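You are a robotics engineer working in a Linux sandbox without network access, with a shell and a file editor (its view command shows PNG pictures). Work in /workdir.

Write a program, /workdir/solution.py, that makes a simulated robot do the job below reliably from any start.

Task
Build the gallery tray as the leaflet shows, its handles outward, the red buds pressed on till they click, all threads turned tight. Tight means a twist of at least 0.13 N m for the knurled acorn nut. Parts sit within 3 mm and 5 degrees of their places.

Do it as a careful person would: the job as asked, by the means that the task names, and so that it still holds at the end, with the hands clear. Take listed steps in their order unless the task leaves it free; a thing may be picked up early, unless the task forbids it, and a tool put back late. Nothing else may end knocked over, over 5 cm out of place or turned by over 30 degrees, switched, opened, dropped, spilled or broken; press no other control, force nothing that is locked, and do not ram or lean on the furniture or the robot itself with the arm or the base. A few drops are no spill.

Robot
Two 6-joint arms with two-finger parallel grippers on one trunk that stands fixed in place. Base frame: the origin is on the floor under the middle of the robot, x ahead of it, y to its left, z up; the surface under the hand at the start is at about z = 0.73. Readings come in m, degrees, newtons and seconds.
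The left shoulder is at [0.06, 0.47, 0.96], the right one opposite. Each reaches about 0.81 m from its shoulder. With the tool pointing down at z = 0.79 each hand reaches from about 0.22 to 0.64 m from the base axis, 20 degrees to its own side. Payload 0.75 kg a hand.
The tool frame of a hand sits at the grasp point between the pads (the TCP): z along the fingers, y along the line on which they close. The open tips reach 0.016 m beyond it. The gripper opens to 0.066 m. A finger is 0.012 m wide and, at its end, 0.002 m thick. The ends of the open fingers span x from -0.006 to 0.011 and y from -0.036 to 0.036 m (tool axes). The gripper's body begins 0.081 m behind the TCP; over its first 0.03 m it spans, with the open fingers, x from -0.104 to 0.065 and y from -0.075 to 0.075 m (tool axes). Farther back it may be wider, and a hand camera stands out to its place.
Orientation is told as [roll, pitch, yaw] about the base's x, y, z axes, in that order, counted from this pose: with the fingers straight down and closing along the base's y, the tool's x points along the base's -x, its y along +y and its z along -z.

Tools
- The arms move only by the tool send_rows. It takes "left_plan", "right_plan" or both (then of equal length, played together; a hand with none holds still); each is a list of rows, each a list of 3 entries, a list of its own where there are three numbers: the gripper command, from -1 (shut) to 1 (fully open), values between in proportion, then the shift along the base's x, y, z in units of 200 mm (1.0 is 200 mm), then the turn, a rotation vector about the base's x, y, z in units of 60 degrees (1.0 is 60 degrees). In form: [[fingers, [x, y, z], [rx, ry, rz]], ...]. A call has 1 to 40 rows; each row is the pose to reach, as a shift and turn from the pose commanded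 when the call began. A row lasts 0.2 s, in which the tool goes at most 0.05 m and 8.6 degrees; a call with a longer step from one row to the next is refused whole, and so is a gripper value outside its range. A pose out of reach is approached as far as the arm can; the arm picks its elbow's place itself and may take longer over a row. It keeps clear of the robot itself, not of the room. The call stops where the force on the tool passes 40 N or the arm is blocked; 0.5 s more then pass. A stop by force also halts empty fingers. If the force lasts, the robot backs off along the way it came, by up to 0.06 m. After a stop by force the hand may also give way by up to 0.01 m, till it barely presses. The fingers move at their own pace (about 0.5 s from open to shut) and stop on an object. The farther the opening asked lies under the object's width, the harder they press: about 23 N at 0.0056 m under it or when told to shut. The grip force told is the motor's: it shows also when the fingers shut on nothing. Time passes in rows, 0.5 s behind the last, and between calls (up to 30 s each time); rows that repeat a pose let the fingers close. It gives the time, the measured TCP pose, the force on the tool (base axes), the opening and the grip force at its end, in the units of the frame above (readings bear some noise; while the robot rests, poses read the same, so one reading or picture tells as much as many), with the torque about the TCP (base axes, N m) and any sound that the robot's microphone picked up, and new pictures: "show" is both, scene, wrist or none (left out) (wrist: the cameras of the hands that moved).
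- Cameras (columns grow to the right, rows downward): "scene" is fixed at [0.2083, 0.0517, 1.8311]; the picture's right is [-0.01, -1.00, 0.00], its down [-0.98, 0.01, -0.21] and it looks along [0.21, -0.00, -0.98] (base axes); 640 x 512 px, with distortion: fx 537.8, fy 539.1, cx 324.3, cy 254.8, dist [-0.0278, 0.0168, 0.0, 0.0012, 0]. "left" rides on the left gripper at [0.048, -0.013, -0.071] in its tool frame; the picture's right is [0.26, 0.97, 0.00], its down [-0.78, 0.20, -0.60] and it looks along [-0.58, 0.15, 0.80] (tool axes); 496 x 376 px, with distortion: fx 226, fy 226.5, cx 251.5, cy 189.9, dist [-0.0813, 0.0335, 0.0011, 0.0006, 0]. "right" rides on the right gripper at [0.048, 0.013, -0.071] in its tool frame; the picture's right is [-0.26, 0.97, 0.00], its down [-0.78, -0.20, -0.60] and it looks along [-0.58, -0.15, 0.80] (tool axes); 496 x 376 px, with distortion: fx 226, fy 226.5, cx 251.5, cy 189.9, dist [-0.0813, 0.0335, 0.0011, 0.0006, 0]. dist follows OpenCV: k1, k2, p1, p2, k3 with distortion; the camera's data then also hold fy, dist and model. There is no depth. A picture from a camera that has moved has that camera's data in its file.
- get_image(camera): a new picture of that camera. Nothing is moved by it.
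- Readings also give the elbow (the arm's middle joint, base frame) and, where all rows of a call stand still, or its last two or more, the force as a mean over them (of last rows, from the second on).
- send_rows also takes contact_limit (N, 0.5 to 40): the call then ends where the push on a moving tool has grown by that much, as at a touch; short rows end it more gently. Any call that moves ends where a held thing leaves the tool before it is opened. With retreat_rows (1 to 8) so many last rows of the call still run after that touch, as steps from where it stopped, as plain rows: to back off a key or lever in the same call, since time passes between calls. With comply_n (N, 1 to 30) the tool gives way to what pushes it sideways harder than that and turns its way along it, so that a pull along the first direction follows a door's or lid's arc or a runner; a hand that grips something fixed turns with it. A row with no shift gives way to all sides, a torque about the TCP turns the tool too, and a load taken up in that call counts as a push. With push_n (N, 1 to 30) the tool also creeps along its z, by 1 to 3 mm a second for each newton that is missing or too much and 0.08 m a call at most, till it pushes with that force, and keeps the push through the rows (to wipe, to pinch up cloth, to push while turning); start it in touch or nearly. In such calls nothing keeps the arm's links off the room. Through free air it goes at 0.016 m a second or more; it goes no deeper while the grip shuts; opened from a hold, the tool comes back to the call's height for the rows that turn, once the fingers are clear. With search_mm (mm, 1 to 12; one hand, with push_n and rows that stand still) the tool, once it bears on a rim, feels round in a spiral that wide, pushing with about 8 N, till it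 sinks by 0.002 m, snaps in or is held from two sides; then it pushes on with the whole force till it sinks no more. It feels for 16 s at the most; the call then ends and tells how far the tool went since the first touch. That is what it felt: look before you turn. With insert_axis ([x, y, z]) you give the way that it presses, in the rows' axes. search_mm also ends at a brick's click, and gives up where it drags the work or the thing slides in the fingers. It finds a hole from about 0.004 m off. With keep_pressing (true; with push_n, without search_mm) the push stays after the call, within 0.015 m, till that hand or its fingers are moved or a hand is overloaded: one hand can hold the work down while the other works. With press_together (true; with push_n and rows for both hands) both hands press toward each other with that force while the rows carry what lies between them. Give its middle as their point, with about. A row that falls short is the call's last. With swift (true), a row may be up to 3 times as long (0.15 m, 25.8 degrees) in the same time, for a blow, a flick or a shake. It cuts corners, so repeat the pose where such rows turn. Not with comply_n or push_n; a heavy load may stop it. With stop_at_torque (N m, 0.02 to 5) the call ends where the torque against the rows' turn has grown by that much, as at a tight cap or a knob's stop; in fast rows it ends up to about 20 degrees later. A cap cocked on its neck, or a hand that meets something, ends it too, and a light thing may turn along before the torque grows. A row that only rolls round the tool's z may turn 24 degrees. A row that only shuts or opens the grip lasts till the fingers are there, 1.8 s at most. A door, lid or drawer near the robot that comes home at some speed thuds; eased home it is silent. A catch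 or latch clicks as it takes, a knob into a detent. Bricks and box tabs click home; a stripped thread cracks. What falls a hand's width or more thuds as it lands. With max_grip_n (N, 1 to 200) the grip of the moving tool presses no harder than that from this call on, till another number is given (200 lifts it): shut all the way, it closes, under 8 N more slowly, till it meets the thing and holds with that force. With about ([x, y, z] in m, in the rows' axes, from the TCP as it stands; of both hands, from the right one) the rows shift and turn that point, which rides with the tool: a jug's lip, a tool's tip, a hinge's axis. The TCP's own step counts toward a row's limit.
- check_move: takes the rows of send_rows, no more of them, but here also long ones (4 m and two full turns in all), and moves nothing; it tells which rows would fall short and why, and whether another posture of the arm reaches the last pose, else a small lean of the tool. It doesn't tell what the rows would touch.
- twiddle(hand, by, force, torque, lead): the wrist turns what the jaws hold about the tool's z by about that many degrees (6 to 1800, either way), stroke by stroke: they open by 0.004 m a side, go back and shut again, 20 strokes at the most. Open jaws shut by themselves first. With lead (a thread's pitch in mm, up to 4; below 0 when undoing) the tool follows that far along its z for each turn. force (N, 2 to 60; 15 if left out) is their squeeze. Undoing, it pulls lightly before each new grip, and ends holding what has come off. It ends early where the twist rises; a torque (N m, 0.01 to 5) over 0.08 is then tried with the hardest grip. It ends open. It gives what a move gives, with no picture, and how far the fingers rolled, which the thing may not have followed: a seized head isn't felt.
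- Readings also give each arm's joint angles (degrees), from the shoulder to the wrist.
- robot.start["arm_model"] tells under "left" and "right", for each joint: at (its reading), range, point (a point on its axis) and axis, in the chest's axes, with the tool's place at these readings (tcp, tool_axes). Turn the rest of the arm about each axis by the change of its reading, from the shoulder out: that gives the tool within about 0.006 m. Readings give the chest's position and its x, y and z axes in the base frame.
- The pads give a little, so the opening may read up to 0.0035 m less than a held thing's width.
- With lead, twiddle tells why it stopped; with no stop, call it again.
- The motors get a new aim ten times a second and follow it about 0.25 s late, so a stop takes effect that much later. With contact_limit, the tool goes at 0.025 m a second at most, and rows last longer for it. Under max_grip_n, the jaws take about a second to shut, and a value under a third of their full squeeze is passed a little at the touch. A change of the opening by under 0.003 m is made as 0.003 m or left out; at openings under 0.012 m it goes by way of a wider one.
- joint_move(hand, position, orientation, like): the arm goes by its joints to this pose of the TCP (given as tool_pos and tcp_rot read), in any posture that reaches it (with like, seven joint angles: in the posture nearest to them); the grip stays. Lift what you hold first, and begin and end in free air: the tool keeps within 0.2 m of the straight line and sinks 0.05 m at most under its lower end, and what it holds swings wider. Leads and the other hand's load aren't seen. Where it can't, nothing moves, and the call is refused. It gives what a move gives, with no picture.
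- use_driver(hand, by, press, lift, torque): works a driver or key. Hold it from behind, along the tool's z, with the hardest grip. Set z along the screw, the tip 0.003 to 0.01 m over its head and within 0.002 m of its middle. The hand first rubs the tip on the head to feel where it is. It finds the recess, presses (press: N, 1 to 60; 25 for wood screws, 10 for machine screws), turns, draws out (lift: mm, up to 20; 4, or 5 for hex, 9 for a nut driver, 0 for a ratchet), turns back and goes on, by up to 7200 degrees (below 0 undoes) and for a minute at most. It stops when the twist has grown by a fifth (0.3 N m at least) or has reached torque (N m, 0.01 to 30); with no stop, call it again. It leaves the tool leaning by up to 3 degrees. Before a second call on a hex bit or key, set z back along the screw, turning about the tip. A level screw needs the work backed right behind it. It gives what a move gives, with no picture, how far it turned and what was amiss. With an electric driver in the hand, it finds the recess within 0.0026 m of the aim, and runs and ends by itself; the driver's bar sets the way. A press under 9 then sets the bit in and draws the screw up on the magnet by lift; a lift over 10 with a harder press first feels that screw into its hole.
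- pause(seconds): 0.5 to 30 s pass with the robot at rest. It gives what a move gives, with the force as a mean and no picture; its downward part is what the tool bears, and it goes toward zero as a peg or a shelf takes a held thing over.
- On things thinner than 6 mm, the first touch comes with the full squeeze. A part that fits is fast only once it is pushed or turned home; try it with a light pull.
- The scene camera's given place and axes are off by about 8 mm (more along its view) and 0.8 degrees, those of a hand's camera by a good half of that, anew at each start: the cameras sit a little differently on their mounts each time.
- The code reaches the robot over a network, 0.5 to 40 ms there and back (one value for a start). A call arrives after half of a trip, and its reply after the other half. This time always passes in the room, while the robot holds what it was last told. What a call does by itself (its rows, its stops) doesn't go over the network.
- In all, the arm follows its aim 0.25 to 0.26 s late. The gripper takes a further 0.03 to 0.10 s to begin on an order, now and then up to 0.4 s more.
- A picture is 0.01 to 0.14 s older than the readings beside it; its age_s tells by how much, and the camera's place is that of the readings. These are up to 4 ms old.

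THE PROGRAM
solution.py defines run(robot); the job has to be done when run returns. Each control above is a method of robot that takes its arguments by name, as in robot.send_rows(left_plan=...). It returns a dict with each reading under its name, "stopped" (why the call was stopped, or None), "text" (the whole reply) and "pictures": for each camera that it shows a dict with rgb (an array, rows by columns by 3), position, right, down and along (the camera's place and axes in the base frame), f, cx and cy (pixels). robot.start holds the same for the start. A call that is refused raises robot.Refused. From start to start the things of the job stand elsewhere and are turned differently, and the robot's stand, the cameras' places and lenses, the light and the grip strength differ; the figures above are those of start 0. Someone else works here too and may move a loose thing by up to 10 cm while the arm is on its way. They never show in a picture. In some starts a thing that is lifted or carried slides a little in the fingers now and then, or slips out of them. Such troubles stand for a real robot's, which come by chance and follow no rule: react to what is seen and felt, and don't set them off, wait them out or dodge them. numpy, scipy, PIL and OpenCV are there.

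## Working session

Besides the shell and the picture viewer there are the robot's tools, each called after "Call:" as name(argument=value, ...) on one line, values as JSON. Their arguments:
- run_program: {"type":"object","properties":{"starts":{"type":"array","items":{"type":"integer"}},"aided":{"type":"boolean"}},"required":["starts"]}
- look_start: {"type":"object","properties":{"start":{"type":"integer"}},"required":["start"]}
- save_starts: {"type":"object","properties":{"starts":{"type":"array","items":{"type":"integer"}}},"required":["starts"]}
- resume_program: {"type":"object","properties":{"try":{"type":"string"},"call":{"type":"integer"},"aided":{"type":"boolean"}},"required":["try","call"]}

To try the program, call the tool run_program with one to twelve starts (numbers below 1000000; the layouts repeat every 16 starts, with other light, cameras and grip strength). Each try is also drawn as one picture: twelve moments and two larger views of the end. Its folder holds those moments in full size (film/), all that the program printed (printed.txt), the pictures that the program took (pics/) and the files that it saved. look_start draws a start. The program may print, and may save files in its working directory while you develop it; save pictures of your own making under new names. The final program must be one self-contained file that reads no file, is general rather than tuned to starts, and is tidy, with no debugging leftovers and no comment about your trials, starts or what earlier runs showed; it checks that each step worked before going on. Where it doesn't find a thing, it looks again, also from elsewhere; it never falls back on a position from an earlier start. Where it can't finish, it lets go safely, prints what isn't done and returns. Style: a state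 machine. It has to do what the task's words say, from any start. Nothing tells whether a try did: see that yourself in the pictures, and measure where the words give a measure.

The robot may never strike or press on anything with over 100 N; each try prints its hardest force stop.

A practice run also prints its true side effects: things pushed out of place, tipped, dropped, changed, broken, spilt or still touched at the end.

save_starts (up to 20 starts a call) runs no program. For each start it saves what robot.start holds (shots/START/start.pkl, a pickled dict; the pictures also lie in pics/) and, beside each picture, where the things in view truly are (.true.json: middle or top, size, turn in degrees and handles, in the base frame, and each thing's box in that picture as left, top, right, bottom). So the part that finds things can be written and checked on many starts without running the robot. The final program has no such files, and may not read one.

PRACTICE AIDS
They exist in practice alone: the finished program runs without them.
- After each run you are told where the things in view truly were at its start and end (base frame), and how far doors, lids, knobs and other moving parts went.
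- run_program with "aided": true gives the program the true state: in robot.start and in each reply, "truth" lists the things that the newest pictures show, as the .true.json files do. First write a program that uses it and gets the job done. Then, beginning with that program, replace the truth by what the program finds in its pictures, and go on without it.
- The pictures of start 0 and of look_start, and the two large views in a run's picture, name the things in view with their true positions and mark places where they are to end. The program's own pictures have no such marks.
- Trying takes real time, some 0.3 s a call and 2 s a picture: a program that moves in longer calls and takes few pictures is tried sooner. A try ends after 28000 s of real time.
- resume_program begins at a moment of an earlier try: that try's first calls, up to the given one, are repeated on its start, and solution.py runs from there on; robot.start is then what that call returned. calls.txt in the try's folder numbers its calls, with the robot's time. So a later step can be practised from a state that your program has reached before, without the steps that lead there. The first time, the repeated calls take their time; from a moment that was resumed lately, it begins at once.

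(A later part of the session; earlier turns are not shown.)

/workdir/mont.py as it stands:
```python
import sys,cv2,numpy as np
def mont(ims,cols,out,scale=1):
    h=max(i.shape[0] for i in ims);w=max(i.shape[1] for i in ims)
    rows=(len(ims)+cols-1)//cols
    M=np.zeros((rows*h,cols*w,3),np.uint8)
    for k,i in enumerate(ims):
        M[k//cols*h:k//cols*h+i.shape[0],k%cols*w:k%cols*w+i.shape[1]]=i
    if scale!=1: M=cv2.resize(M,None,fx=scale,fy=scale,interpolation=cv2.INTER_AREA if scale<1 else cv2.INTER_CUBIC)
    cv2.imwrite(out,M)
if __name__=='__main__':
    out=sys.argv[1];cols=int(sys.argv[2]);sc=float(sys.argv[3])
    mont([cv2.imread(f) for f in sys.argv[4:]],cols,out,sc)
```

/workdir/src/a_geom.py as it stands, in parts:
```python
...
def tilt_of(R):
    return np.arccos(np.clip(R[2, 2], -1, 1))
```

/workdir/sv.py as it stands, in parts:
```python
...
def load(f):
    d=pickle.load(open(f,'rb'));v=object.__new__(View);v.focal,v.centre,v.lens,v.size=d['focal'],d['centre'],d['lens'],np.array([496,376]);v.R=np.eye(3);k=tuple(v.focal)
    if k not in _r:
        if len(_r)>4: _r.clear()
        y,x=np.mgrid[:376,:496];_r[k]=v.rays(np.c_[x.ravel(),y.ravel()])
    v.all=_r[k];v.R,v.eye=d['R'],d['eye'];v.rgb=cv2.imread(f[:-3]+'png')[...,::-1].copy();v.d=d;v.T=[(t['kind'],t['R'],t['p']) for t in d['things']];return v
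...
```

View /workdir/v/m.png

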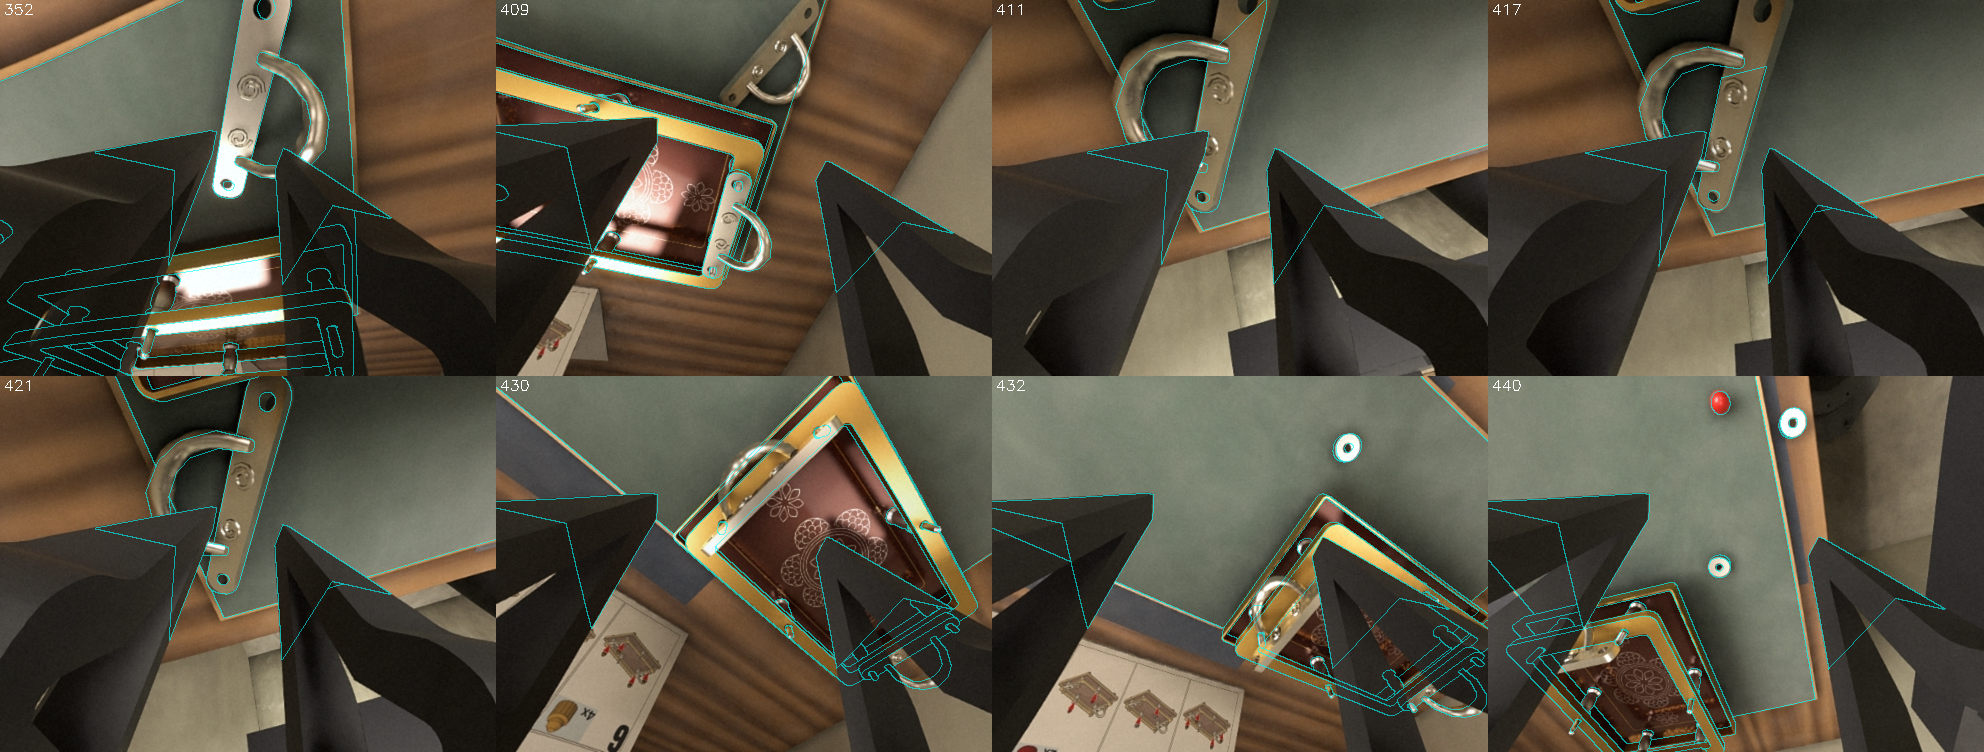

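```bash
cd /workdir; ./tt 038_start45 52 90 130 | grep -v "look l\|look r" ; echo; ./tt 038_start51 136 200 130 | grep -v "look l\|look r"; head -c 1500 runs/038_start45/calls.txt | tail -c 600; ls runs/038_start45
```

```text
 52 88.9 fingers [0.0247] -> 25.0
 53 90.4 go l 1 [346.4 161.3 794.2] miss [1.2 -1.1 -1.5] [0.1 -0.1 -0.1] op24.6 Fz-4
 53 90.4 ===== make_room
 53 90.4 transfer [[frame@[590 87 735]]]
 53 90.4 grasp [frame@[590 87 735],[left,right]]
 54 95.4 go l 3 [598.4 158.6 839.1] miss [-1.4 2.3 -1.5] [0.2 0.4 0.2] op21.8 Fz2
 56 96.7 go l 1 [598.4 158.6 835.6] miss [1.1 -0. 1.2] [-0.2 -0. 0.2] op21.8 Fz2
 57 98.6 go l 1 [598.4 158.6 785.8] miss [0.7 1.7 1.4] [0.1 -0.3 0.2] op21.8 Fz2
 58 99.5 line_up 0.6 [0.3 0.5 0. ] h6.0
 60 101.7 sink 780.8 miss -1.2 off [0.8 0.3 -1.3] op21.8 Fz3
 61 102.6 fingers [] -> 4.8
 62 106.5 go l 2 [567.8 181.2 811. ] miss [-5.4 4.7 -17.5] [1.9 1.8 -0.4] T op4.8 Fz-12
 63 108.7 go l 1 [567.8 181.2 829. ] miss [-6.7 3.7 -19. ] [1.6 2.1 -0.6] op4.8 Fz-12
 64 108.7 put_down [left]
 65 111.6 go l 1 [561.4 184.5 855.9] miss [-0.3 1.9 0.1] [0.1 -0.4 0.2] op4.8 Fz-12
 66 118.3 go l 2 [464.1 151.1 823.9] miss [0.6 -9.9 10.3] [-2.1 -1.3 -0.4] op1.9 Fz-2
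 66 118.3 SETBACK the frame slipped out of the fingers
 66 118.3 lower [left]
 66 118.3 forget [frame@[538 133 792]]
 67 119.2 fingers [0.0089] -> 9.6
 68 121.1 go l 1 [466.5 143.8 900.6] miss [0.3 0. -0.8] [-0.2 0.1 -0.2] op9.6 Fz-3
 68 121.1 ===== make_room
 69 125.1 go l 3 [533.2 150.3 909.3] miss [0.5 1.4 -1. ] [0.3 0.2 -0.3] op65.9 Fz2
 70 125.1 transfer [[frame@[517 164 739]]]
 70 125.1 grasp [frame@[517 164 739],[left,right]]
 72 133.5 go l 2 [468.8 110.6 843.6] miss [0.7 0.8 0.5] [0.1 -0.2 0. ] op22.4 Fz2
 74 135.8 go l 1 [468.9 110.9 787.1] miss [-0.4 -0.2 0.3] [-0.2 -0.3 -0.3] op22.4 Fz2
 75 136.7 line_up 0.7 [-0.4 0.6 0. ] h4.8
 76 137.8 sink 782.1 miss -1.8 off [-0.8 1.1 -1.8] op22.4 Fz2
 77 138.7 fingers [] -> 5.1
 78 141.4 go l 1 [467.6 112.6 829.8] miss [-4.1 2.7 -13.4] [0.6 1.5 0.4] op6.4 Fz-11
 79 141.4 put_down [left]
 80 143.9 go l 1 [463.4 115.7 850.2] miss [-0.8 0.9 -1. ] [0.4 0.2 -0.3] op6.4 Fz-11
 81 148.1 go l 2 [462.6 141.9 821.8] miss [-0.1 -0.6 4.3] [0.1 -0.2 -0.1] op6.4 Fz-5
 83 150.5 go l 1 [462.7 142.5 785.6] miss [1. -0.7 2.8] [-0.1 -0.1 -0.3] op6.4 Fz-4
 84 152.8 go l 1 [462.7 142.5 769.6] miss [1.9 -1.2 10.8] [-0.3 -0.4 0.3] T op6.4 Fz10
 85 153.6 fingers [0.0164] -> 16.6
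 86 155.5 go l 1 [466.6 141.3 840.2] miss [1.1 -1.5 -0.1] [-0. 0. -0.3] op16.3 Fz-3
 87 155.5 inspect [[538.6 143.1 739.9],1]
 88 158.1 go l 2 [547.1 185.6 914.2] miss [-0.1 1.4 0.9] [0.4 -0.2 0.2] op65.9 Fz-1
 89 158.1 ===== make_room
 89 158.1 ===== plate
 89 158.1 grasp [plate@[540 438 740],[left]]
 90 162.0 go l 2 [448.4 433.9 784.3] miss [-0.5 1.4 0.4] [0.1 0.1 0.5] op14.4 Fz2

 136 210.8 go l 1 [326.4 345.7 765.1] miss [0.7 -0.9 0.9] [0.1 -0.2 -0.4] T op15.4 Fz5
 137 211.7 fingers [0.0254] -> 25.4
 138 213.3 go l 1 [327.4 343.7 800.2] miss [1.5 -0.6 0.8] [0.1 -0.3 0.2] op25.4 Fz-3
 138 213.3 ===== make_room
 138 213.3 transfer [[frame@[560 94 735]]]
 138 213.3 grasp [frame@[560 94 735],[left,right]]
 139 217.9 go l 3 [549. 165.2 836.7] miss [-1.2 -2.4 0.1] [-0.4 0. -0.2] op22.4 Fz2
 141 220.3 go l 1 [548.9 165.2 782.6] miss [-0.9 0.1 -0.3] [0.1 0.2 0.2] op22.4 Fz2
 142 221.2 line_up 1.0 [0.4 0.9 0. ] h4.5
 144 223.3 sink 777.6 miss -2.5 off [0.5 0.2 -2.5] op22.4 Fz3
 145 224.2 fingers [] -> 4.4
 146 227.2 go l 2 [540.8 171.1 807.1] miss [-5.3 6.5 -16.4] [1.8 1.7 -0.2] T op3.6 Fz-11
 147 229.3 go l 1 [540.8 171.1 825.1] miss [-6.2 3.4 -17.3] [1.7 1.9 -0.6] op3.6 Fz-13
 148 229.3 put_down [left]
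 149 232.3 go l 1 [535.3 175.7 851.4] miss [-1.3 0.3 -0.6] [-0.1 -0.1 0.3] op3.6 Fz-12
 150 238.5 go l 2 [380.9 89. 819.9] miss [0.2 -7.1 10.6] [-2. -0.5 -0.3] op1.8 Fz-2
 150 238.5 SETBACK the frame slipped out of the fingers
 150 238.5 lower [left]
 150 238.5 forget [frame@[454 78 791]]
 151 239.4 fingers [0.0088] -> 9.6
 152 241.4 go l 1 [381.9 83. 899. ] miss [-0.3 -1.1 -0.7] [-0.2 0.1 -0.1] op9.6 Fz-3
 152 241.4 ===== make_room
 153 245.1 go l 3 [443. 71.2 907.6] miss [-1.1 0.2 -3.2] [0.1 0.2 0.1] op66.0 Fz1
 154 245.1 transfer [[frame@[423 122 748]]]
 154 245.1 grasp [frame@[423 122 748],[left,right]]
 155 251.8 go l 2 [388. 64.7 858.7] miss [-0.2 0.2 0.4] [0.1 0.1 -0.2] op21.6 Fz2
 157 254.1 go l 1 [388.3 64.3 800.4] miss [0.6 -0. 1.1] [0. -0.1 -0.1] op21.6 Fz2
 160 257.0 line_up 0.5 [0.2 -0.5 0. ] h6.1
 162 259.3 sink 795.4 miss 1.0 off [0.3 -0.8 1. ] op21.6 Fz2
 163 260.2 fingers [] -> 5.2
 164 263.0 go l 1 [388.7 64.2 846. ] miss [-4.3 1.5 -10.6] [0.7 1.2 0.3] op6.8 Fz-10
 165 263.0 put_down [left]
 166 265.7 go l 1 [384.6 66.3 867.3] miss [-0.2 -0.2 -1.7] [0.1 0. 0. ] op6.8 Fz-10
 167 270.8 go l 2 [379.8 83.6 822.1] miss [-0.5 1.4 2.8] [0.1 0.1 0.1] op7.0 Fz-4
 169 272.5 go l 1 [379.3 84.2 825.5] miss [-0. 2.6 -2.1] [0.5 0.3 0.3] op7.0 Fz-10
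 170 274.2 go l 1 [379.3 84.2 786.6] miss [-0.7 -1.3 2.9] [-0.1 -0.2 -0.2] op7.0 Fz-4
 171 276.6 go l 1 [379.3 84.2 770.6] miss [3. -0.5 11. ] [-0.5 -0.5 0.3] T op7.2 Fz8
 172 277.3 fingers [0.0172] -> 17.2
 173 279.0 go l 1 [383.7 82.9 839.5] miss [-0.3 0.2 0.8] [-0.2 -0. 0.4] op17.2 Fz-3
 174 279.0 inspect [[456.9 89.9 739.6],1]
 175 281.8 go l 2 [469.3 124.6 908.2] miss [1. 2.7 0.8] [0.2 -0.3 0. ] op66.0 Fz-0
 176 281.8 ===== make_room
 176 281.8 ===== plate
 176 281.8 grasp [plate@[622 373 741],[left]]
 177 285.7 go l 2 [531.1 368.6 785.8] miss [-0.8 -0.8 -0.5] [0.1 0.3 -0.2] op13.6 Fz1
 179 287.1 go l 1 [529.4 375.7 784.5] miss [0.5 -0.5 0.5] [0.1 -0.1 0.1] op13.6 Fz-3
 181 288.7 go l 1 [529.7 374.9 764.2] miss [-1.5 -1.2 -1.4] [-0. 0.3 -0.2] op13.6 Fz2
 182 289.6 line_up 0.5 [0.4 0.2 0. ] h3.7
 184 291.7 sink 757.7 miss 2.0 off [1.5 0.2 0.5] op13.6 Fz7
 186 293.4 fingers [] -> 2.8
 187 296.1 go l 1 [528. 375. 809.7] miss [-3.2 -0.1 -5. ] [-0. 1. 0.1] op7.2 Fz-6
 188 296.1 mount [[seat-plate[0 0]]]
 188 296.1 engage []
 189 298.4 !! stopped in row 5 (left hand): the held thing left the tool
 189 298.4 SETBACK stopped in row 5 (left hand): the held thing left the tool
 189 298.4 lower [left]
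 189 298.4 forget [plate@[616 374 804]]
 190 299.3 fingers [0.007] -> 6.0
 192 301.8 joint_move left None [0.533, 0.3744, 0.9087] [12.2, -3.0, -89.3]
 192 301.8 go l 1 [528.9 374.6 900. ] miss [4.9 -1.9 9.9] [-0.4 -1.2 -0.2] op6.0 Fz-1
 192 301.8 ===== plate
 193 304.1 go l 1 [605.4 344.8 891.5] miss [-0.3 -1.6 -0.8] [-0.2 0.1 -0.3] op65.6 Fz-2
 194 304.1 grasp [plate@[614 376 742],[left]]
 195 308.4 go l 2 [522.3 372.5 785.7] miss [-0.5 1.9 -0.2] [0.2 0.1 0.1] op14.4 Fz2
 197 309.8 go l 1 [522.1 373.7 784.2] miss [0.8 0.3 0.5] [0.2 0.1 0. ] op14.4 Fz0
 198 311.1 go l 1 [522.1 373.7 764.2] miss [-0.6 0.1 0.3] [0.2 0.1 0. ] op14.4 Fz2
 199 312.1 line_up 0.9 [-0.9 -0.2 0. ] h5.0
_rows
47 83.4 s send_rows
48 83.4 s get_image
49 84.9 s send_rows
50 86.5 s send_rows
51 88.0 s send_rows
52 88.9 s send_rows
53 90.4 s send_rows
54 95.4 s send_rows
55 95.4 s get_image
56 96.7 s send_rows
57 98.6 s send_rows
58 99.5 s send_rows
59 100.8 s send_rows
60 101.7 s send_rows
61 102.6 s send_rows
62 106.5 s send_rows
63 108.7 s send_rows
64 108.7 s get_image
65 111.6 s send_rows
66 118.3 s send_rows
67 119.2 s send_rows
68 121.1 s send_rows
69 125.1 s send_rows
70 125.1 s get_image
71 132.2 s send_rows
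72 133.5 s send_rows
73 133.5 s get_image
74 135.8 s send_rows
75 136.7 s send_rocalls.txt
ck
film
film.png
pics
printed.txt
rows.pkl
snap
solution.py
trace.txt
```

```bash
cd /workdir; cat dev.py; cat rr.py
```

```text
"""development harness around core.Job: trace, snapshots for labelling, checkpoints"""
import os,sys,pickle,time,traceback,json,io,copy
os.environ['OMP_NUM_THREADS']=os.environ['OPENBLAS_NUM_THREADS']='1'
sys.path.insert(0,'/workdir')
import numpy as np,cv2,core
from core import *
np.set_printoptions(linewidth=200,suppress=True,precision=1)
NAME={'frame':'frame','plate':'plate','rail':'rail','handle':'handle','baluster':'balu','nut':'knur','rosette':'rose','bud':'enam'}
class Halt(BaseException): pass
class Proxy:
    def __init__(s,robot,cfg): s.r,s.start,s.Refused,s.n,s.t,s.truth,s.cfg,s.depth=robot,robot.start,robot.Refused,0,robot.start.get('t',0),[],cfg,0;s.f=open('trace.txt','w',buffering=1);s.t0=s.t;s.rows=[]
    def log(s,*a): print(f'{s.n:4d} {s.t:6.1f}','  '*s.depth+' '.join(str(x) for x in a),file=s.f)
    def send_rows(s,**k):
        if s.t-s.t0>s.cfg.get('seconds',1e9): raise Halt('time')
        s.n+=1;r=s.r.send_rows(**k);s.t=r['t'];h='left' if 'left_plan' in k else 'right';s.last=r
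        s.rows.append((s.n,k,{a:b for a,b in r.items() if a not in('pictures','truth','text')}))
        if r['stopped'] or 'heard' in r['text']: s.log('!!',r['stopped'],[l for l in r['text'].split('\n') if 'heard' in l])
        return r
    def joint_move(s,**k):
        s.n+=1;r=s.r.joint_move(**k);s.t=r['t'];s.last=r;s.log('joint_move',k['hand'],r['stopped'],r[k['hand']+'_tool_pos'],r[k['hand']+'_tcp_rot']);s.rows.append((s.n,k,{a:b for a,b in r.items() if a not in('pictures','truth','text')}));return r
    def get_image(s,**k):
        s.n+=1;r=s.r.get_image(**k);s.truth=r.get('truth',[]);s.pic=r['pictures'][k['camera']];return r
def versus(t,truth):
    c=t.p+t.R@((CLOUDS[t.kind].min(0)+CLOUDS[t.kind].max(0))/2);L=[u for u in truth if NAME.get(t.kind,'?') in u['name']]
    if L:
        u=min(L,key=lambda u:norm(u['centre']-c));d=(c-u['centre'])*1e3
        if norm(d)<40: return f"{t.kind}{np.round(d,1)}t{tilt_of(t.R)/DEG:.0f}/{u['tilt']:.0f}"
    return f'{t.kind}?{np.round(c*1e3)}t{tilt_of(t.R)/DEG:.0f}'
def short(a):
    if isinstance(a,Thing): return f'{a.kind}@{np.round(a.p*1e3).astype(int)}'
    if isinstance(a,Hand): return a.side
    if isinstance(a,Seat): return f'seat-{a.kind}{np.round(a.p[:2]*1e3).astype(int)}'
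    if isinstance(a,(list,tuple)): return '['+','.join(filter(None,map(short,a)))+']'
    if isinstance(a,np.ndarray): return str(np.round(a*1e3,1)) if a.shape==(3,) else ''
    if isinstance(a,float): return '%.4g'%a
    return str(a) if isinstance(a,(int,str,bool,np.bool_)) else ''
PX=None
def wrap(cls,name,after=None):
    f=getattr(cls,name,None)
    if f is None or hasattr(f,'orig'): return
    def g(self,*a,**k):
        if not after: PX.log(name,short(a))
        PX.depth+=not after
        try: r=f(self,*a,**k)
        except Setback as e:
            if not getattr(e,'told',0): PX.log('SETBACK',e);e.told=1;checkpoint(JOB,'s')
            raise
        finally: PX.depth-=not after
        if after: after(self,a,k,r)
        elif isinstance(r,(bool,np.bool_)): PX.log(name,'->',r)
        return r
    g.orig=f;setattr(cls,name,g)
def after_go(h,a,k,r):
    R,p=a[-1][:2];F=np.array(PX.last[h.side+'_force'])
    PX.log('go',h.side[0],len(a),short(p),'miss',short(h.p-p),np.round(turn_of(h.R@R.T)/DEG,1),'T'*k.get('touching',0),'op%.1f'%(h.opening*1e3),'Fz%.0f'%F[2],'q',np.round(h.joints/DEG).astype(int))
def after_view(w,a,k,v):
    v.n,v.truth=PX.n,PX.truth
    if PX.cfg.get('snap',1): os.makedirs('snap',exist_ok=True);cv2.imwrite(f'snap/{v.n:04d}.png',PX.pic['rgb'][...,::-1])
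def after_in(w,a,k,fits):
    v=a[0];W=w.world;Ts=[W.mat]+W.known()+v.hand.fingers
    key=[t for t in fits if t.parent is v.hand and t.kind in COUNT or t.kind in('frame','plate','rail')]
    PX.log('look',v.hand.side[0],v.n,' '.join(f'{t.kind[:4]}{"*"*(t.parent is v.hand)}:{f.share:.2f}/{f.size:.0f}'+('' if f.taken else 'X')+(f'/s{f.strain:.0f}' if f.strain>15 else '') for t,f in fits.items() if t in key or not f.taken and f.size>15),'|',' '.join(versus(t,v.truth) for t in key if t.parent in W.hands or t.kind=='frame') if v.truth else '')
    if PX.cfg.get('snap',1):
        d=dict(n=v.n,side=v.hand.side,focal=v.focal,centre=v.centre,lens=v.lens,R=v.R,eye=v.eye,opening=v.opening,joints=v.joints,he=(v.hand.camera.own_R,v.hand.camera.own_p),state=JOB.state,truth=v.truth,errors=v.hand.errors.copy())
        with W.looking_back():
            W.enter(v);d['R'],d['eye']=v.R,v.eye
            d['things']=[dict(id=id(t),kind=t.kind,R=t.R,p=t.p,parent=None if not t.parent else getattr(t.parent,'side','frame'),fit=(fits[t].share,fits[t].size,fits[t].taken,fits[t].present) if t in fits else None) for t in Ts]
        pickle.dump(d,open(f'snap/{v.n:04d}.pkl','wb'))
def checkpoint(job,pre=''):
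    w=job.worker;keep=w.robot,w.segmenter,w.views;w.robot=w.segmenter=w.left.robot=w.right.robot=None;w.views=[]
    os.makedirs('ck',exist_ok=True);pickle.dump((job,PX.r.dump() if type(PX.r).__name__=='Mock' else None),open(f'ck/{pre}{PX.n:04d}.pkl','wb'))
    w.robot,w.segmenter,w.views=keep;w.left.robot=w.right.robot=w.robot
def run(robot,cfg=None):
    global PX,JOB
    cfg=cfg or json.load(open('/workdir/cfg.json'));PX=Proxy(robot,cfg);t0=time.time();c0=time.process_time()
    for n in 'survey search find post_watcher grasp pick let_go put_down transfer drag inspect mount attach free_hands lower'.split()+cfg.get('wrap',[]): wrap(Worker,n)
    for n in 'engage slip_on feel_in push_home'.split(): wrap(Fitting,n)
    for n in 'tighten press_on_top leave'.split(): wrap(Job,n)
    wrap(Hand,'go',after_go);wrap(Worker,'take_view',after_view);wrap(Worker,'take_in',after_in)
    wrap(Hand,'work_fingers',lambda h,a,k,r:PX.log('fingers',short(a),'-> %.1f'%(h.opening*1e3)))
    def landing(h,a,k,r):
        P=h.p+a[0]@h.R.T;J=h.levers(P)[:,:,1];m=P+J*((a[1]-P)[:,2].mean()/J[:,2].mean())-a[1];PX.log('line_up','%.1f'%(np.linalg.norm(m[:,:2],axis=1).max()*1e3),short(m.mean(0)),'h%.1f'%((P-a[1])[:,2].min()*1e3));h.lined=a[:2]
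    def sunk(h,a,k,r):
        o,t=getattr(h,'lined',None) or (np.zeros((1,3)),h.p[None]);h.lined=None;PX.log('sink','%.1f'%(a[0]*1e3),'miss %.1f'%((h.p[2]-a[0])*1e3),'off',short((h.p+o@h.R.T-t).mean(0)),'op%.1f'%(h.opening*1e3),'Fz%.0f'%PX.last[h.side+'_force'][2])
    wrap(Hand,'line_up',landing);wrap(Hand,'sink',sunk)
    wrap(Hand,'wiggle',lambda h,a,k,r:PX.log('wiggle','miss',short(h.p-a[1])))
    wrap(Hand,'roll',lambda h,a,k,r:PX.log('roll %.0f'%(a[0]/DEG),'q6 %.0f twist %.3f op %.1f'%(h.joints[5]/DEG,h.twist,h.opening*1e3),short(h.p)))
    wrap(World,'forget',lambda w,a,k,r:PX.log('forget',short(a)));wrap(World,'add',lambda w,a,k,r:PX.log('add',short(r),'t%.0f'%(tilt_of(r.R)/DEG)))
    if cfg.get('resume'):
        JOB=pickle.load(open(cfg['resume'],'rb'))[0];w=JOB.worker;w.robot=w.left.robot=w.right.robot=PX;w.segmenter=core.Segmenter();PX.n=int(cfg['resume'][-8:-4])
        if cfg.get('patch'): exec(cfg['patch'],dict(globals(),job=JOB))
    else: JOB=Job(PX)
    job=JOB;step=Job.step;S=[];rec=Job.recover;nset=[0]
    def mystep(self):
        if self.state in cfg.get('until',[]): raise Halt('until')
        if nset[0]>=cfg.get('setbacks',99): raise Halt('setbacks')
        checkpoint(self);PX.log('=====',self.state);S.append(f'{self.state[:4]}@{PX.n}');step(self)
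    def myrec(self): nset[0]+=1;print(f'  (call {PX.n})');rec(self)
    Job.step,Job.recover=mystep,myrec
    try: job.run()
    except Halt as e: print('HALT',e);checkpoint(job)
    except Exception: traceback.print_exc(file=sys.stdout);PX.log(traceback.format_exc())
    finally: Job.step,Job.recover=step,rec
    pickle.dump(PX.rows,open('rows.pkl','wb'))
    if cfg.get('steps',1): print(' '.join(S))
    print(f'state {job.state} calls {PX.n} sim {PX.t:.0f}s real {time.time()-t0:.0f}s cpu {time.process_time()-c0:.0f}s setbacks {nset[0]}')
    return job
"""rr.py run a b: readings"""
import pickle,numpy as np,sys
np.set_printoptions(precision=1,suppress=True,linewidth=200)
for n,k,r in pickle.load(open(f'runs/{sys.argv[1]}/rows.pkl','rb')):
    if int(sys.argv[2])<=n<=int(sys.argv[3]):
        h='left' if 'left_plan' in k or k.get('hand')=='left' else 'right';rows=k.get(h+'_plan',[[0,[0]*3,[0]*3]])
        print(f"{n} {h[0]} {len(rows)} d {np.array(rows[-1][1])*200} r {np.array(rows[-1][2])*60} p {np.array(r[h+'_tool_pos'])*1e3} rot {np.array(r[h+'_tcp_rot'])} F {np.array(r[h+'_force']).round()} q {np.delete(r[h+'_joint angles'],2)}".replace('  ',' ').replace('  ',' ').replace('[ ','['))
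```

```bash
cd /workdir; ./tt 038_start51 526 580 140 | grep -v "go l\|line_up\|sink" ; echo; ./tt 038_start53 474 545 140 | grep -v "go l\|line_up"; rm -f v/m.png; M=o W=4 python sv.py 038_start51 $(ls runs/038_start51/snap | grep pkl | cut -c1-4 | awk '$1>=532 && $1<=560' | head -4) $(ls runs/038_start53/snap | grep pkl | cut -c1-4 | awk '$1>=482 && $1<=545 {print "038_start53:"$1}' | awk 'NR%2==1' | head -8)
```

```text
 527 773.8 look l 527 | 
 531 778.8 fingers [] -> 18.4
 531 778.8 mount [[seat-handle[112 0],seat-handle[-112 0]]]
 531 778.8 engage []
 532 782.3 !! stopped in row 12 (left hand): the held thing left the tool
 532 782.3 SETBACK stopped in row 12 (left hand): the held thing left the tool
 532 782.3 lower [left]
 532 782.3 forget [handle@[468 193 839]]
 533 783.5 fingers [0.007] -> 6.0
 535 785.9 joint_move left None [0.4751, 0.1902, 0.91] [-2.2, -0.7, -38.8]
 535 785.9 ===== handle
 535 785.9 transfer [[handle@[406 447 740]]]
 535 785.9 grasp [handle@[406 447 740],[left,right]]
 537 789.6 look l 537 plat:0.89/103 rail:0.61/150 fram:0.25/41X | frame[0.2 1.2 0.1]t0/0
 541 794.7 fingers [] -> 18.4
 541 794.7 put_down [left]
 542 801.1 SETBACK the arm fell short of its aim
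 543 803.1 put_down [left]
 544 804.8 !! stopped in row 5 (left hand): the force on the tool passed its limit at 52 N (the readings are from after the stop); the 
 544 804.8 SETBACK stopped in row 5 (left hand): the force on the tool passed its limit at 52 N (the readings are from after the stop);
 544 804.8 lower [left]
 546 807.0 fingers [0.0262] -> 26.8
 548 809.7 joint_move left None [0.372, 0.0733, 0.8891] [2.0, 0.1, 167.6]
 548 809.7 ===== handle
 548 809.7 transfer [[handle@[369 71 795]]]
 548 809.7 grasp [handle@[369 71 795],[left,right]]
 550 811.3 add baluster@[391 188 774] t94
 550 811.3 look l 550 plat:0.00/134X rail:0.02/149X fram:0.00/26X hand:0.02/260X balu:0.00/21X | frame?[449. 277. 779.]t0
 552 813.2 look l 552 plat:0.00/179X rail:0.03/201X fram:0.00/16X hand:0.05/226X | frame?[449. 277. 779.]t0
 554 815.2 forget [frame@[449 277 740]]
 554 815.2 forget [handle@[369 71 795]]
 554 815.2 add baluster@[428 -21 749] t86
 554 815.2 look l 554 plat:0.01/139X rail:0.03/156X fram:0.00/25X hand:0.02/240X balu:0.00/20X | frame?[449. 277. 779.]t0
 554 815.2 SETBACK the handle is not where it was
 555 816.8 fingers [0.033] -> 33.0
 556 818.5 ===== handle
 558 821.1 look l 558 balu:0.00/44X | 
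 558 821.1 add handle@[329 63 740] t0
 558 821.1 forget [handle@[329 63 740]]
 558 821.1 transfer [[baluster@[393 182 775],baluster@[428 -22 749]]]
 558 821.1 grasp [baluster@[393 182 775],[left,right]]
 560 825.1 look l 560 plat:0.77/155 rail:0.84/285 fram:0.79/24 balu:0.00/30X | frame[-1.1 0.9 0.2]t0/0
 560 825.1 SETBACK there is no way to take the baluster
 561 826.1 fingers [0.066] -> 66.0
 562 827.5 ===== draw
 562 827.5 transfer [[baluster@[393 182 775],baluster@[428 -21 749]]]
 562 827.5 grasp [baluster@[428 -21 749],[left,right]]
 564 831.0 look l 564 plat:0.94/175 rail:0.48/154X fram:0.55/21 | frame[-1. 0.7 0.1]t0/0
 564 831.0 SETBACK there is no way to take the baluster
 565 832.2 fingers [0.066] -> 66.0
 566 833.9 ===== draw
 566 833.9 transfer [[baluster@[393 182 775],baluster@[428 -21 749]]]
 566 833.9 grasp [baluster@[393 182 775],[left,right]]
 568 839.2 add rosette@[308 98 739] t17
 568 839.2 look l 568 plat:0.65/125 rail:0.78/630/s20 fram:0.61/60 balu:0.38/15X balu:0.07/31X | frame[-0.8 0.8 0.1]t0/0
 568 839.2 SETBACK there is no way to take the baluster
 569 840.5 fingers [0.066] -> 66.0
 570 842.0 ===== draw
 570 842.0 transfer [[baluster@[393 182 775],baluster@[428 -21 749]]]
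 570 842.0 grasp [baluster@[428 -21 749],[left,right]]
 572 848.3 look l 572 plat:0.86/263/s18 rail:0.81/579/s35 fram:0.44/57X | frame[-0.7 0.9 0.1]t0/0
 572 848.3 SETBACK there is no way to take the baluster
 573 849.5 fingers [0.066] -> 66.0
 574 851.2 ===== draw
 574 851.2 transfer [[baluster@[392 188 781],baluster@[428 -21 749]]]
 574 851.2 grasp [baluster@[392 188 781],[left,right]]
 576 856.5 look l 576 plat:0.92/87 rail:0.87/367/s16 fram:0.88/41 balu:0.35/17X balu:0.00/33X | frame[-0.7 0.9 0.2]t0/0
 578 861.2 look l 578 plat:0.95/103 rail:0.87/379 fram:0.55/29 balu:0.25/18X | frame[-0.6 1. 0.2]t0/0
 580 866.5 look l 580 plat:0.92/105 rail:0.89/365/s21 fram:0.93/41 balu:0.00/33X | frame[-0.6 0.9 0.2]t0/0

 476 715.6 look r 476 | 
 480 720.6 sink 757.7 miss -0.0 off [0.5 0.1 -0. ] op25.8 Fz2
 481 721.5 fingers [] -> 18.3
 481 721.5 put_down [right]
 482 726.4 !! stopped in row 20 (right hand): the held thing left the tool
 482 726.4 SETBACK stopped in row 20 (right hand): the held thing left the tool
 482 726.4 lower [right]
 482 726.4 forget [handle@[377 10 838]]
 483 727.3 fingers [0.007] -> 6.0
 485 729.6 joint_move right None [0.3755, 0.0201, 0.9147] [-1.2, -3.4, 104.0]
 485 729.6 ===== handle
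 487 732.5 look r 487 plat:0.92/70 rail:0.93/15 fram:0.27/5X rose:0.00/24X | frame[0.7 0.5 -0. ]t0/0
 487 732.5 add handle@[392 15 740] t0
 487 732.5 grasp [handle@[392 16 740],[left]]
 491 744.8 look l 491 hand:0.47/234X | 
 494 752.8 look l 494 plat:0.93/75 rail:0.85/109 fram:0.19/24X | frame[0.3 -0.1 -0. ]t0/0
 497 761.5 joint_move left None [0.3993, 0.0164, 0.7946] [-6.3, 3.2, -70.9]
 498 761.5 look l 498 hand:0.42/242X | 
 500 766.0 look l 500 hand:0.77/215X/s68 | 
 500 766.0 forget [handle@[392 15 737]]
 500 766.0 SETBACK the handle is not where it was
 501 767.0 fingers [0.066] -> 66.0
 502 768.5 ===== handle
 504 770.0 look l 504 nut:0.03/16X | 
 504 770.0 add handle@[395 15 740] t0
 504 770.0 grasp [handle@[393 15 741],[left]]
 506 775.2 look l 506 hand:0.46/242X | 
 509 783.2 look l 509 plat:0.91/76 rail:0.81/113 fram:0.32/24X | frame[-0.2 -0.5 -0. ]t0/0
 512 791.5 look l 512 hand:0.36/245X | 
 514 796.0 look l 514 hand:0.82/219X/s65 | 
 514 796.0 forget [handle@[393 15 736]]
 514 796.0 SETBACK the handle is not where it was
 515 797.0 fingers [0.066] -> 66.0
 516 798.5 ===== handle
 518 800.0 look l 518 | 
 518 800.0 add handle@[395 15 740] t0
 518 800.0 grasp [handle@[393 15 742],[left]]
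 520 805.3 look l 520 | 
 524 810.1 sink 759.4 miss -0.9 off [-0.5 0.3 -0.9] op26.1 Fz2
 525 811.1 fingers [] -> 18.3
 525 811.1 mount [[seat-handle[-112 0]]]
 525 811.1 engage []
 526 817.0 SETBACK the handle slipped out of the fingers
 526 817.0 lower [left]
 526 817.0 forget [handle@[499 255 843]]
 527 818.2 fingers [0.0133] -> 13.2
 528 819.7 ===== handle
 530 821.0 look l 530 plat:0.36/98X rail:0.67/257 fram:0.00/18X | frame[-0.2 -1. 0. ]t0/0
 530 821.0 add handle@[473 246 740] t0
 530 821.0 forget [handle@[473 246 740]]
 532 823.8 look l 532 plat:0.83/158 rail:0.77/540 fram:0.52/34 balu:0.42/15X | frame[-0.6 -0.7 0. ]t0/0
 532 823.8 add handle@[476 246 740] t0
 532 823.8 forget [handle@[476 246 740]]
 534 826.4 look l 534 plat:0.79/143 rail:0.89/547 fram:0.55/53 balu:0.06/18X balu:0.47/17X | frame[-0.4 -0.5 0. ]t0/0
 534 826.4 add handle@[485 519 740] t0
 534 826.4 forget [handle@[479 520 744]]
 536 829.8 look l 536 plat:1.00/103 rail:0.95/102 fram:0.40/27X nut:0.36/23X rose:0.01/39X | frame[-0.4 -0.5 0. ]t0/0
 536 829.8 add handle@[485 519 740] t0
 536 829.8 forget [handle@[480 519 744]]
 538 833.7 look l 538 plat:0.96/161 rail:0.77/387 fram:0.37/30X | frame[-0.3 -0.5 0. ]t0/0
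 538 833.7 add handle@[485 519 740] t0
 538 833.7 forget [handle@[482 519 744]]
 540 837.7 look l 540 plat:0.71/235 rail:0.87/220/s28 fram:0.00/11X | frame[-0. -0.2 0. ]t0/0
 540 837.7 add handle@[485 519 740] t0
 540 837.7 forget [handle@[482 520 743]]
 542 842.4 look l 542 plat:0.00/9X | 
 542 842.4 add handle@[485 519 740] t0
 542 842.4 forget [handle@[482 520 743]]
 544 849.2 look l 544 | 
 544 849.2 add handle@[485 519 740] t0
 544 849.2 forget [handle@[482 520 742]]
```

```bash
cd /workdir; cat > /tmp/t1.py <<'E'
import pickle,sys,numpy as np
np.set_printoptions(precision=1,suppress=True,linewidth=200)
from core import *
for r,ns in (('038_start45',(352,409,411,417,421,430,432)),('038_start53',(487,491,500,504,520,530,532)),('038_start51',(527,537,550,558))):
  for n in ns:
    d=pickle.load(open(f'runs/{r}/snap/{n:04d}.pkl','rb'))
    print(r,n,[ (np.round(np.array(t['centre'])*1e3,1),round(t['tilt']),np.round(np.array(t['size'])*1e3)) for t in d['truth'] if 'handle' in t['name']],[(np.round(t['p']*1e3,1),round(tilt_of(t['R'])/DEG)) for t in d['things'] if t['kind']=='handle'])
print(d['truth'][0])
E
python /tmp/t1.py; sed -n 1,161p src/b_models.py
```

```text
038_start45 352 [(array([ 351., -208.,  756.]), 0, array([ 49., 108.,  33.])), (array([374., 539., 756.]), 0, array([ 49., 108.,  33.]))] [(array([366.6, 526.9, 740. ]), 0), (array([ 353.6, -190.6,  740. ]), 0)]
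038_start45 409 [(array([538., 559., 819.]), 0, array([ 49., 108.,  33.])), (array([405., 563., 749.]), 40, array([ 49., 108.,  33.]))] [(array([538.1, 543.4, 801.9]), 0)]
038_start45 411 [(array([538., 559., 819.]), 0, array([ 49., 108.,  33.])), (array([405., 563., 749.]), 40, array([ 49., 108.,  33.]))] [(array([538.2, 543.3, 801.9]), 0), (array([394.1, 545.3, 738.2]), 15)]
038_start45 417 [(array([538., 559., 819.]), 0, array([ 49., 108.,  33.])), (array([405., 563., 749.]), 40, array([ 49., 108.,  33.]))] [(array([538.5, 543.3, 801.9]), 0), (array([394.5, 547.2, 735.2]), 9)]
038_start45 421 [(array([538., 559., 819.]), 0, array([ 49., 108.,  33.])), (array([405., 563., 749.]), 40, array([ 49., 108.,  33.]))] [(array([538.7, 543.4, 801.9]), 0), (array([396.1, 545.6, 743. ]), 10)]
038_start45 430 [(array([539., 559., 819.]), 0, array([ 49., 108.,  33.])), (array([538., 307., 813.]), 93, array([ 49., 108.,  33.]))] [(array([538.7, 543.2, 801.9]), 0)]
038_start45 432 [(array([539., 559., 819.]), 0, array([ 49., 108.,  33.])), (array([538., 307., 813.]), 93, array([ 49., 108.,  33.]))] [(array([538.4, 543.1, 802. ]), 0)]
038_start53 487 [(array([412.,  19., 749.]), 40, array([ 49., 108.,  33.])), (array([506., 493., 819.]), 0, array([ 49., 108.,  33.]))] [(array([505.9, 478.4, 802. ]), 0)]
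038_start53 491 [(array([412.,  19., 749.]), 40, array([ 49., 108.,  33.])), (array([506., 493., 819.]), 0, array([ 49., 108.,  33.]))] [(array([506. , 478.2, 802. ]), 0), (array([392.5,  15.5, 739.5]), 6)]
038_start53 500 [(array([412.,  19., 749.]), 40, array([ 49., 108.,  33.])), (array([506., 493., 819.]), 0, array([ 49., 108.,  33.]))] [(array([505.7, 477.7, 802. ]), 0), (array([392.2,  14.9, 737. ]), 11)]
038_start53 504 [(array([412.,  19., 749.]), 40, array([ 49., 108.,  33.])), (array([506., 493., 819.]), 0, array([ 49., 108.,  33.]))] [(array([505.7, 477.7, 802. ]), 0)]
038_start53 520 [(array([412.,  19., 749.]), 40, array([ 49., 108.,  33.])), (array([506., 493., 819.]), 0, array([ 49., 108.,  33.]))] [(array([505.1, 477.4, 802. ]), 0), (array([392.3,  14.9, 741.6]), 4)]
038_start53 530 [(array([496., 242., 813.]), 91, array([ 49., 108.,  33.])), (array([506., 493., 819.]), 0, array([ 49., 108.,  33.]))] [(array([505., 477., 802.]), 0)]
038_start53 532 [(array([496., 242., 813.]), 91, array([ 49., 108.,  33.])), (array([506., 493., 819.]), 0, array([ 49., 108.,  33.]))] [(array([504.2, 477.2, 802. ]), 0)]
038_start51 527 [(array([390.,  22., 756.]), 0, array([ 49., 108.,  33.])), (array([391., 447., 756.]), 0, array([ 49., 108.,  33.]))] [(array([376. ,  20. , 739.9]), 0), (array([406.2, 447.4, 740. ]), 0)]
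038_start51 537 [(array([454., 125., 749.]), 40, array([ 49., 108.,  33.])), (array([391., 447., 756.]), 0, array([ 49., 108.,  33.]))] [(array([406.2, 447.5, 739.9]), 0)]
038_start51 550 [(array([456., 105., 749.]), 40, array([ 49., 108.,  33.])), (array([342.,  66., 756.]), 0, array([ 49., 108.,  33.]))] [(array([368.7,  70.7, 795.2]), 1)]
038_start51 558 [(array([456., 105., 749.]), 40, array([ 49., 108.,  33.])), (array([342.,  66., 756.]), 0, array([ 49., 108.,  33.]))] []
{'name': 'cast foot frame', 'centre': [0.454, 0.11, 0.779], 'size': [0.24, 0.16, 0.078], 'yaw': 103.0, 'tilt': 0, 'foot_top_z': [0.74, 0.818]}


# ---------------------------------------------------------------- the parts' shapes

(OTHER, FINGER, MAT, FRAME_TOP, FRAME_SIDE, STUD, FLOOR, RIM, RAIL_TOP, RAIL_SIDE, HANDLE_TOP, HANDLE_SIDE, LOOP,
 BALUSTER_SIDE, BALUSTER_END, ROSETTE_FACE, ROSETTE_SIDE, NUT_SIDE, NUT_BASE, NUT_DOME, BUD_SIDE, BUD_BASE,
 HOLE) = range(23)


class Surface:
    """A skin of quads over rows of points (mm), with a picture class for each band between two rows."""

    def __init__(self, rows, classes, spacing=3.):
        rows = np.array(rows, float) * MM
        bands, around = rows.shape[0] - 1, rows.shape[1]
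        ahead = np.roll(rows, -1, 1)
        self.quads = np.stack([rows[:-1], ahead[:-1], ahead[1:], rows[1:]], 2).reshape(-1, 4, 3)
        self.normals = unit(np.cross(self.quads[:, 2] - self.quads[:, 0], self.quads[:, 3] - self.quads[:, 1]))
        self.offsets = (self.normals * self.quads.mean(1)).sum(1)
        self.classes = np.repeat(np.broadcast_to(classes, bands), around)
        self.centre = (rows.min((0, 1)) + rows.max((0, 1))) / 2
        self.radius = np.linalg.norm(rows - self.centre, axis=2).max()
        face = np.arange(bands * around).reshape(bands, around)
        rim = np.pad(face, ((1, 1), (0, 0)), constant_values=-1)
        sides = np.c_[np.r_[rim[:-1].ravel(), face.ravel()], np.r_[rim[1:].ravel(), np.roll(face, 1, 1).ravel()]]
        starts = np.r_[rows.reshape(-1, 3), rows[:-1].reshape(-1, 3)]
        spans = np.r_[ahead.reshape(-1, 3), rows[1:].reshape(-1, 3)] - starts
        pieces = np.ceil(np.linalg.norm(spans, axis=1) / (spacing * MM) - 1e-6).astype(int)
        edge = np.repeat(np.arange(len(spans)), pieces)
        rank = np.arange(len(edge)) - np.repeat(np.cumsum(pieces) - pieces, pieces)
        self.spans = spans[edge] / pieces[edge, None]
        self.points = starts[edge] + self.spans * (rank[:, None] + .5)
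        self.sides = sides[edge]

    def outline(self, eye):
        """Which edge pieces are a silhouette or a border between classes from this eye."""
        shown = np.r_[np.where(self.normals @ eye > self.offsets + 1e-7, self.classes, -1), -1][self.sides]
        return shown[:, 0] != shown[:, 1]

    def cast(self, eye, rays):
        """The rays that meet the surface, with the distance and the class of each."""
        to = self.centre - eye
        reach = to @ to - self.radius ** 2
        near = np.flatnonzero(rays @ to > np.sqrt(reach)) if reach > 0 else np.arange(len(rays))
        height = self.offsets - self.normals @ eye
        front = np.flatnonzero(height < -1e-7)
        if not len(near) or not len(front):
            return near[:0], np.zeros(0), near[:0]
        corners = self.quads[front] - eye
        walls = np.cross(corners, np.roll(corners, -1, 1)).astype('f4')
        picked = rays[near].astype('f4')
        inside = picked @ walls[:, 0].T <= 1e-12
        for k in (1, 2, 3):
            inside &= picked @ walls[:, k].T <= 1e-12
        ray, face = np.nonzero(inside)
        ray, face = near[ray], front[face]
        distance = height[face] / np.minimum((rays[ray] * self.normals[face]).sum(1), -1e-9)
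        order = np.argsort(-distance)
        return ray[order], distance[order], self.classes[face[order]]


def lathe(profile, classes, at=(0, 0), around=24):
    """A solid of revolution from (radius, height) pairs that run from below, round the outside, to the top."""
    angles = np.arange(around) * 2 * np.pi / around
    grow = 1 + (1 - np.cos(np.pi / around)) * 2 / 3
    return Surface([np.c_[at[0] + grow * r * np.cos(angles), at[1] + grow * r * np.sin(angles), np.full(around, z)]
                    for r, z in profile], classes)


def hole(radius, height, at=(0, 0), down=False):
    return lathe([(0, height - .05), (radius, height - .05)] if down else [(radius, height + .05), (0, height + .05)],
                 HOLE, at, 12)


def slab(profile, classes, spacing=3.):
    """The like of a lathe for rounded oblongs: (half length, half width, corner radius, height)."""
    quarter = np.repeat(np.arange(4), 5)
    angles = (quarter + np.tile(np.linspace(0, 1, 5), 4)) * np.pi / 2
    sx, sy = np.array([1, -1, -1, 1])[quarter], np.array([1, 1, -1, -1])[quarter]
    return Surface([np.c_[sx * (a - r) + r * np.cos(angles), sy * (b - r) + r * np.sin(angles), np.full(20, z)]
                    for a, b, r, z in profile], classes, spacing)


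def band(outer, inner, low, high, side, top):
    return slab([(*outer, low), (*outer, high), (*inner, high), (*inner, low)], [side, top, side])


def tube(path, radii):
    path = np.array(path, float)
    along = unit(np.gradient(path, axis=0))
    across = unit(np.cross(along[0], along[len(path) // 2]))
    angles = np.arange(10)[:, None] * np.pi / 5
    return Surface([p + r * (np.cos(angles) * across + np.sin(angles) * np.cross(t, across))
                    for p, t, r in zip(path, along, radii)], LOOP)


def finger(side):
    rows = [[(x, side * y, z) for x, y in ((far, pad), (near, pad), (near, back), (far, back))][::-side]
            for z, far, near, pad, back in ((-25, -15.7, 17, 4.1, 19.9), (16.2, -.72, 9.1, 0, 2.05), (16.2, 4, 4, 1, 1))]
    return Surface([r[::-1] for r in rows], FINGER, 2.)


CORNER_STUDS = [(112, 45), (-112, 45), (-112, -45), (112, -45)]
MIDDLE_STUDS = [(0, 72), (0, -72)]
STUDS = CORNER_STUDS + MIDDLE_STUDS
HALF_LOOP = [(2.2, 26.9, 6.6), (16.3, 25.7, 15.4), (26.9, 19.2, 23.1), (32.1, 11.3, 26.1)]
HALF_BALUSTER = [(0, 0), (8.58, 0), (8.58, 2.5), (5.67, 5.2), (7.64, 10)]
SHAPES = {
    'mat': [slab([(435.4, 160.3, .1, 0), (0, 0, 0, 0)], MAT, 6.)],
    'frame': [band((120.2, 80.2, 12.3), (103.8, 63.8, 5.8), 14.5, 22, FRAME_SIDE, FRAME_TOP)]
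    + [lathe([(2.7, 22), (2.7, 66.2), (2.93, 66.5), (2.93, 76.8), (2, 78), (0, 78)], STUD, at, 12)
       for at in CORNER_STUDS]
    + [lathe([(2.6, 22), (2.6, 74.4), (1.5, 75.6), (0, 75.6)], STUD, at, 12) for at in MIDDLE_STUDS]
    + [lathe([(4.7, 0), (8.2, 3), (9.4, 6), (8.2, 9), (5.7, 14.5)], FRAME_SIDE, (x, y), 12)
       for x in (109, -109) for y in (69, -69)],
    'plate': [slab([(132.6, 92.5, 4.9, 0), (132.6, 92.5, 4.9, 14), (130.5, 90.4, 2.8, 14), (130.5, 90.4, 2.8, 2.5),
                    (0, 0, 0, 2.5)], [RIM, RIM, RIM, FLOOR])] + [hole(3.5, 2.5, at) for at in STUDS],
    'rail': [band((124.85, 79.1, 10.5), (104.4, 64.5, 5), 0, 8, RAIL_SIDE, RAIL_TOP)]
    + [hole(3.4, 8, at) for at in STUDS],
    'handle': [slab([(9.6, 55.1, 8, 0), (9.6, 55.1, 8, 8), (0, 0, 0, 8)], [HANDLE_SIDE, HANDLE_TOP]),
               hole(3.5, 8, (0, 45)), hole(3.5, 8, (0, -45)),
               tube(HALF_LOOP + [(34.6, 0, 27.5)] + [(x, -y, z) for x, y, z in HALF_LOOP[::-1]],
                    [2.9, 3.4, 3.5, 3.9, 4.5, 3.9, 3.5, 3.4, 2.9])],
    'baluster': [lathe(HALF_BALUSTER + [(7.9, 15)] + [(r, 30 - z) for r, z in HALF_BALUSTER[::-1]],
                       [BALUSTER_END] + [BALUSTER_SIDE] * 8 + [BALUSTER_END]), hole(3.9, 30), hole(3.9, 0, down=True)],
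    'rosette': [lathe([(0, 0), (11.8, 0), (11.8, 8), (0, 8)], [ROSETTE_FACE, ROSETTE_SIDE, ROSETTE_FACE]),
                hole(3.9, 8), hole(3.9, 0, down=True)],
    'nut': [lathe([(0, 0), (9.1, 0), (9.1, 14.2), (7, 14.2), (5.6, 19.5), (3.6, 22.5), (0, 24.1)],
                  [NUT_BASE, NUT_SIDE] + [NUT_DOME] * 4), hole(4, 0, down=True)],
    'bud': [lathe([(0, 0), (7.4, 0), (7.9, 4), (7.6, 9), (6.1, 14), (2.9, 18), (0, 20.2)], [BUD_BASE] + [BUD_SIDE] * 5),
            hole(3.6, 0, down=True)],
    'finger+': [finger(1)],
    'finger-': [finger(-1)],
}
CLASSES = {kind: sorted({int(c) for s in shape for c in s.classes} - {HOLE}) for kind, shape in SHAPES.items()}
CLOUDS = {kind: np.concatenate([s.points for s in shape]) for kind, shape in SHAPES.items()}
BRIGHT = list(range(HANDLE_TOP, BUD_SIDE)) + [HOLE]
COUNT = {'frame': 1, 'plate': 1, 'rail': 1, 'handle': 2, 'baluster': 6, 'nut': 4, 'rosette': 2, 'bud': 2}
LARGE = ('plate', 'rail', 'frame', 'handle')
RADIUS = {'baluster': 8.5 * MM, 'nut': 9.1 * MM, 'rosette': 12 * MM, 'bud': 7.9 * MM}
HEIGHT = {'baluster': 30 * MM, 'nut': 24 * MM, 'rosette': 8 * MM, 'bud': 20 * MM}
RESTING_TILTS = {'baluster': (90,), 'nut': (90, 122), 'rosette': (22, 43, 90), 'bud': (90, 110)}
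FEET = {kind: np.array([(x * a, y * b, 0) for a in (1, -1) for b in (1, -1)]) * MM for kind, x, y in (
    ('frame', 111, 71), ('plate', 25, 25), ('handle', 9, 12), ('baluster', 4, 4), ('nut', 4, 4), ('rosette', 4, 4),
    ('bud', 4, 4))}
TABLE_TOP = .73
MAT_TOP = .74
BOARD = np.array([438, 164]) * MM


def cast(models, eye, rays):
    """For each ray the distance, class and index of the nearest of the models (kind, R, p) that it meets."""
    distance, classes, which = np.full(len(rays), 9.), np.zeros(len(rays), int), np.full(len(rays), -1)
    for index, (kind, R, p) in enumerate(models):
        own_eye, own_rays = (eye - p) @ R, rays @ R
        for surface in SHAPES[kind]:
            ray, far, met = surface.cast(own_eye, own_rays)
            nearer = far < distance[ray]
            ray = ray[nearer]
            distance[ray], classes[ray], which[ray] = far[nearer], met[nearer], index
    return distance, classes, which
```

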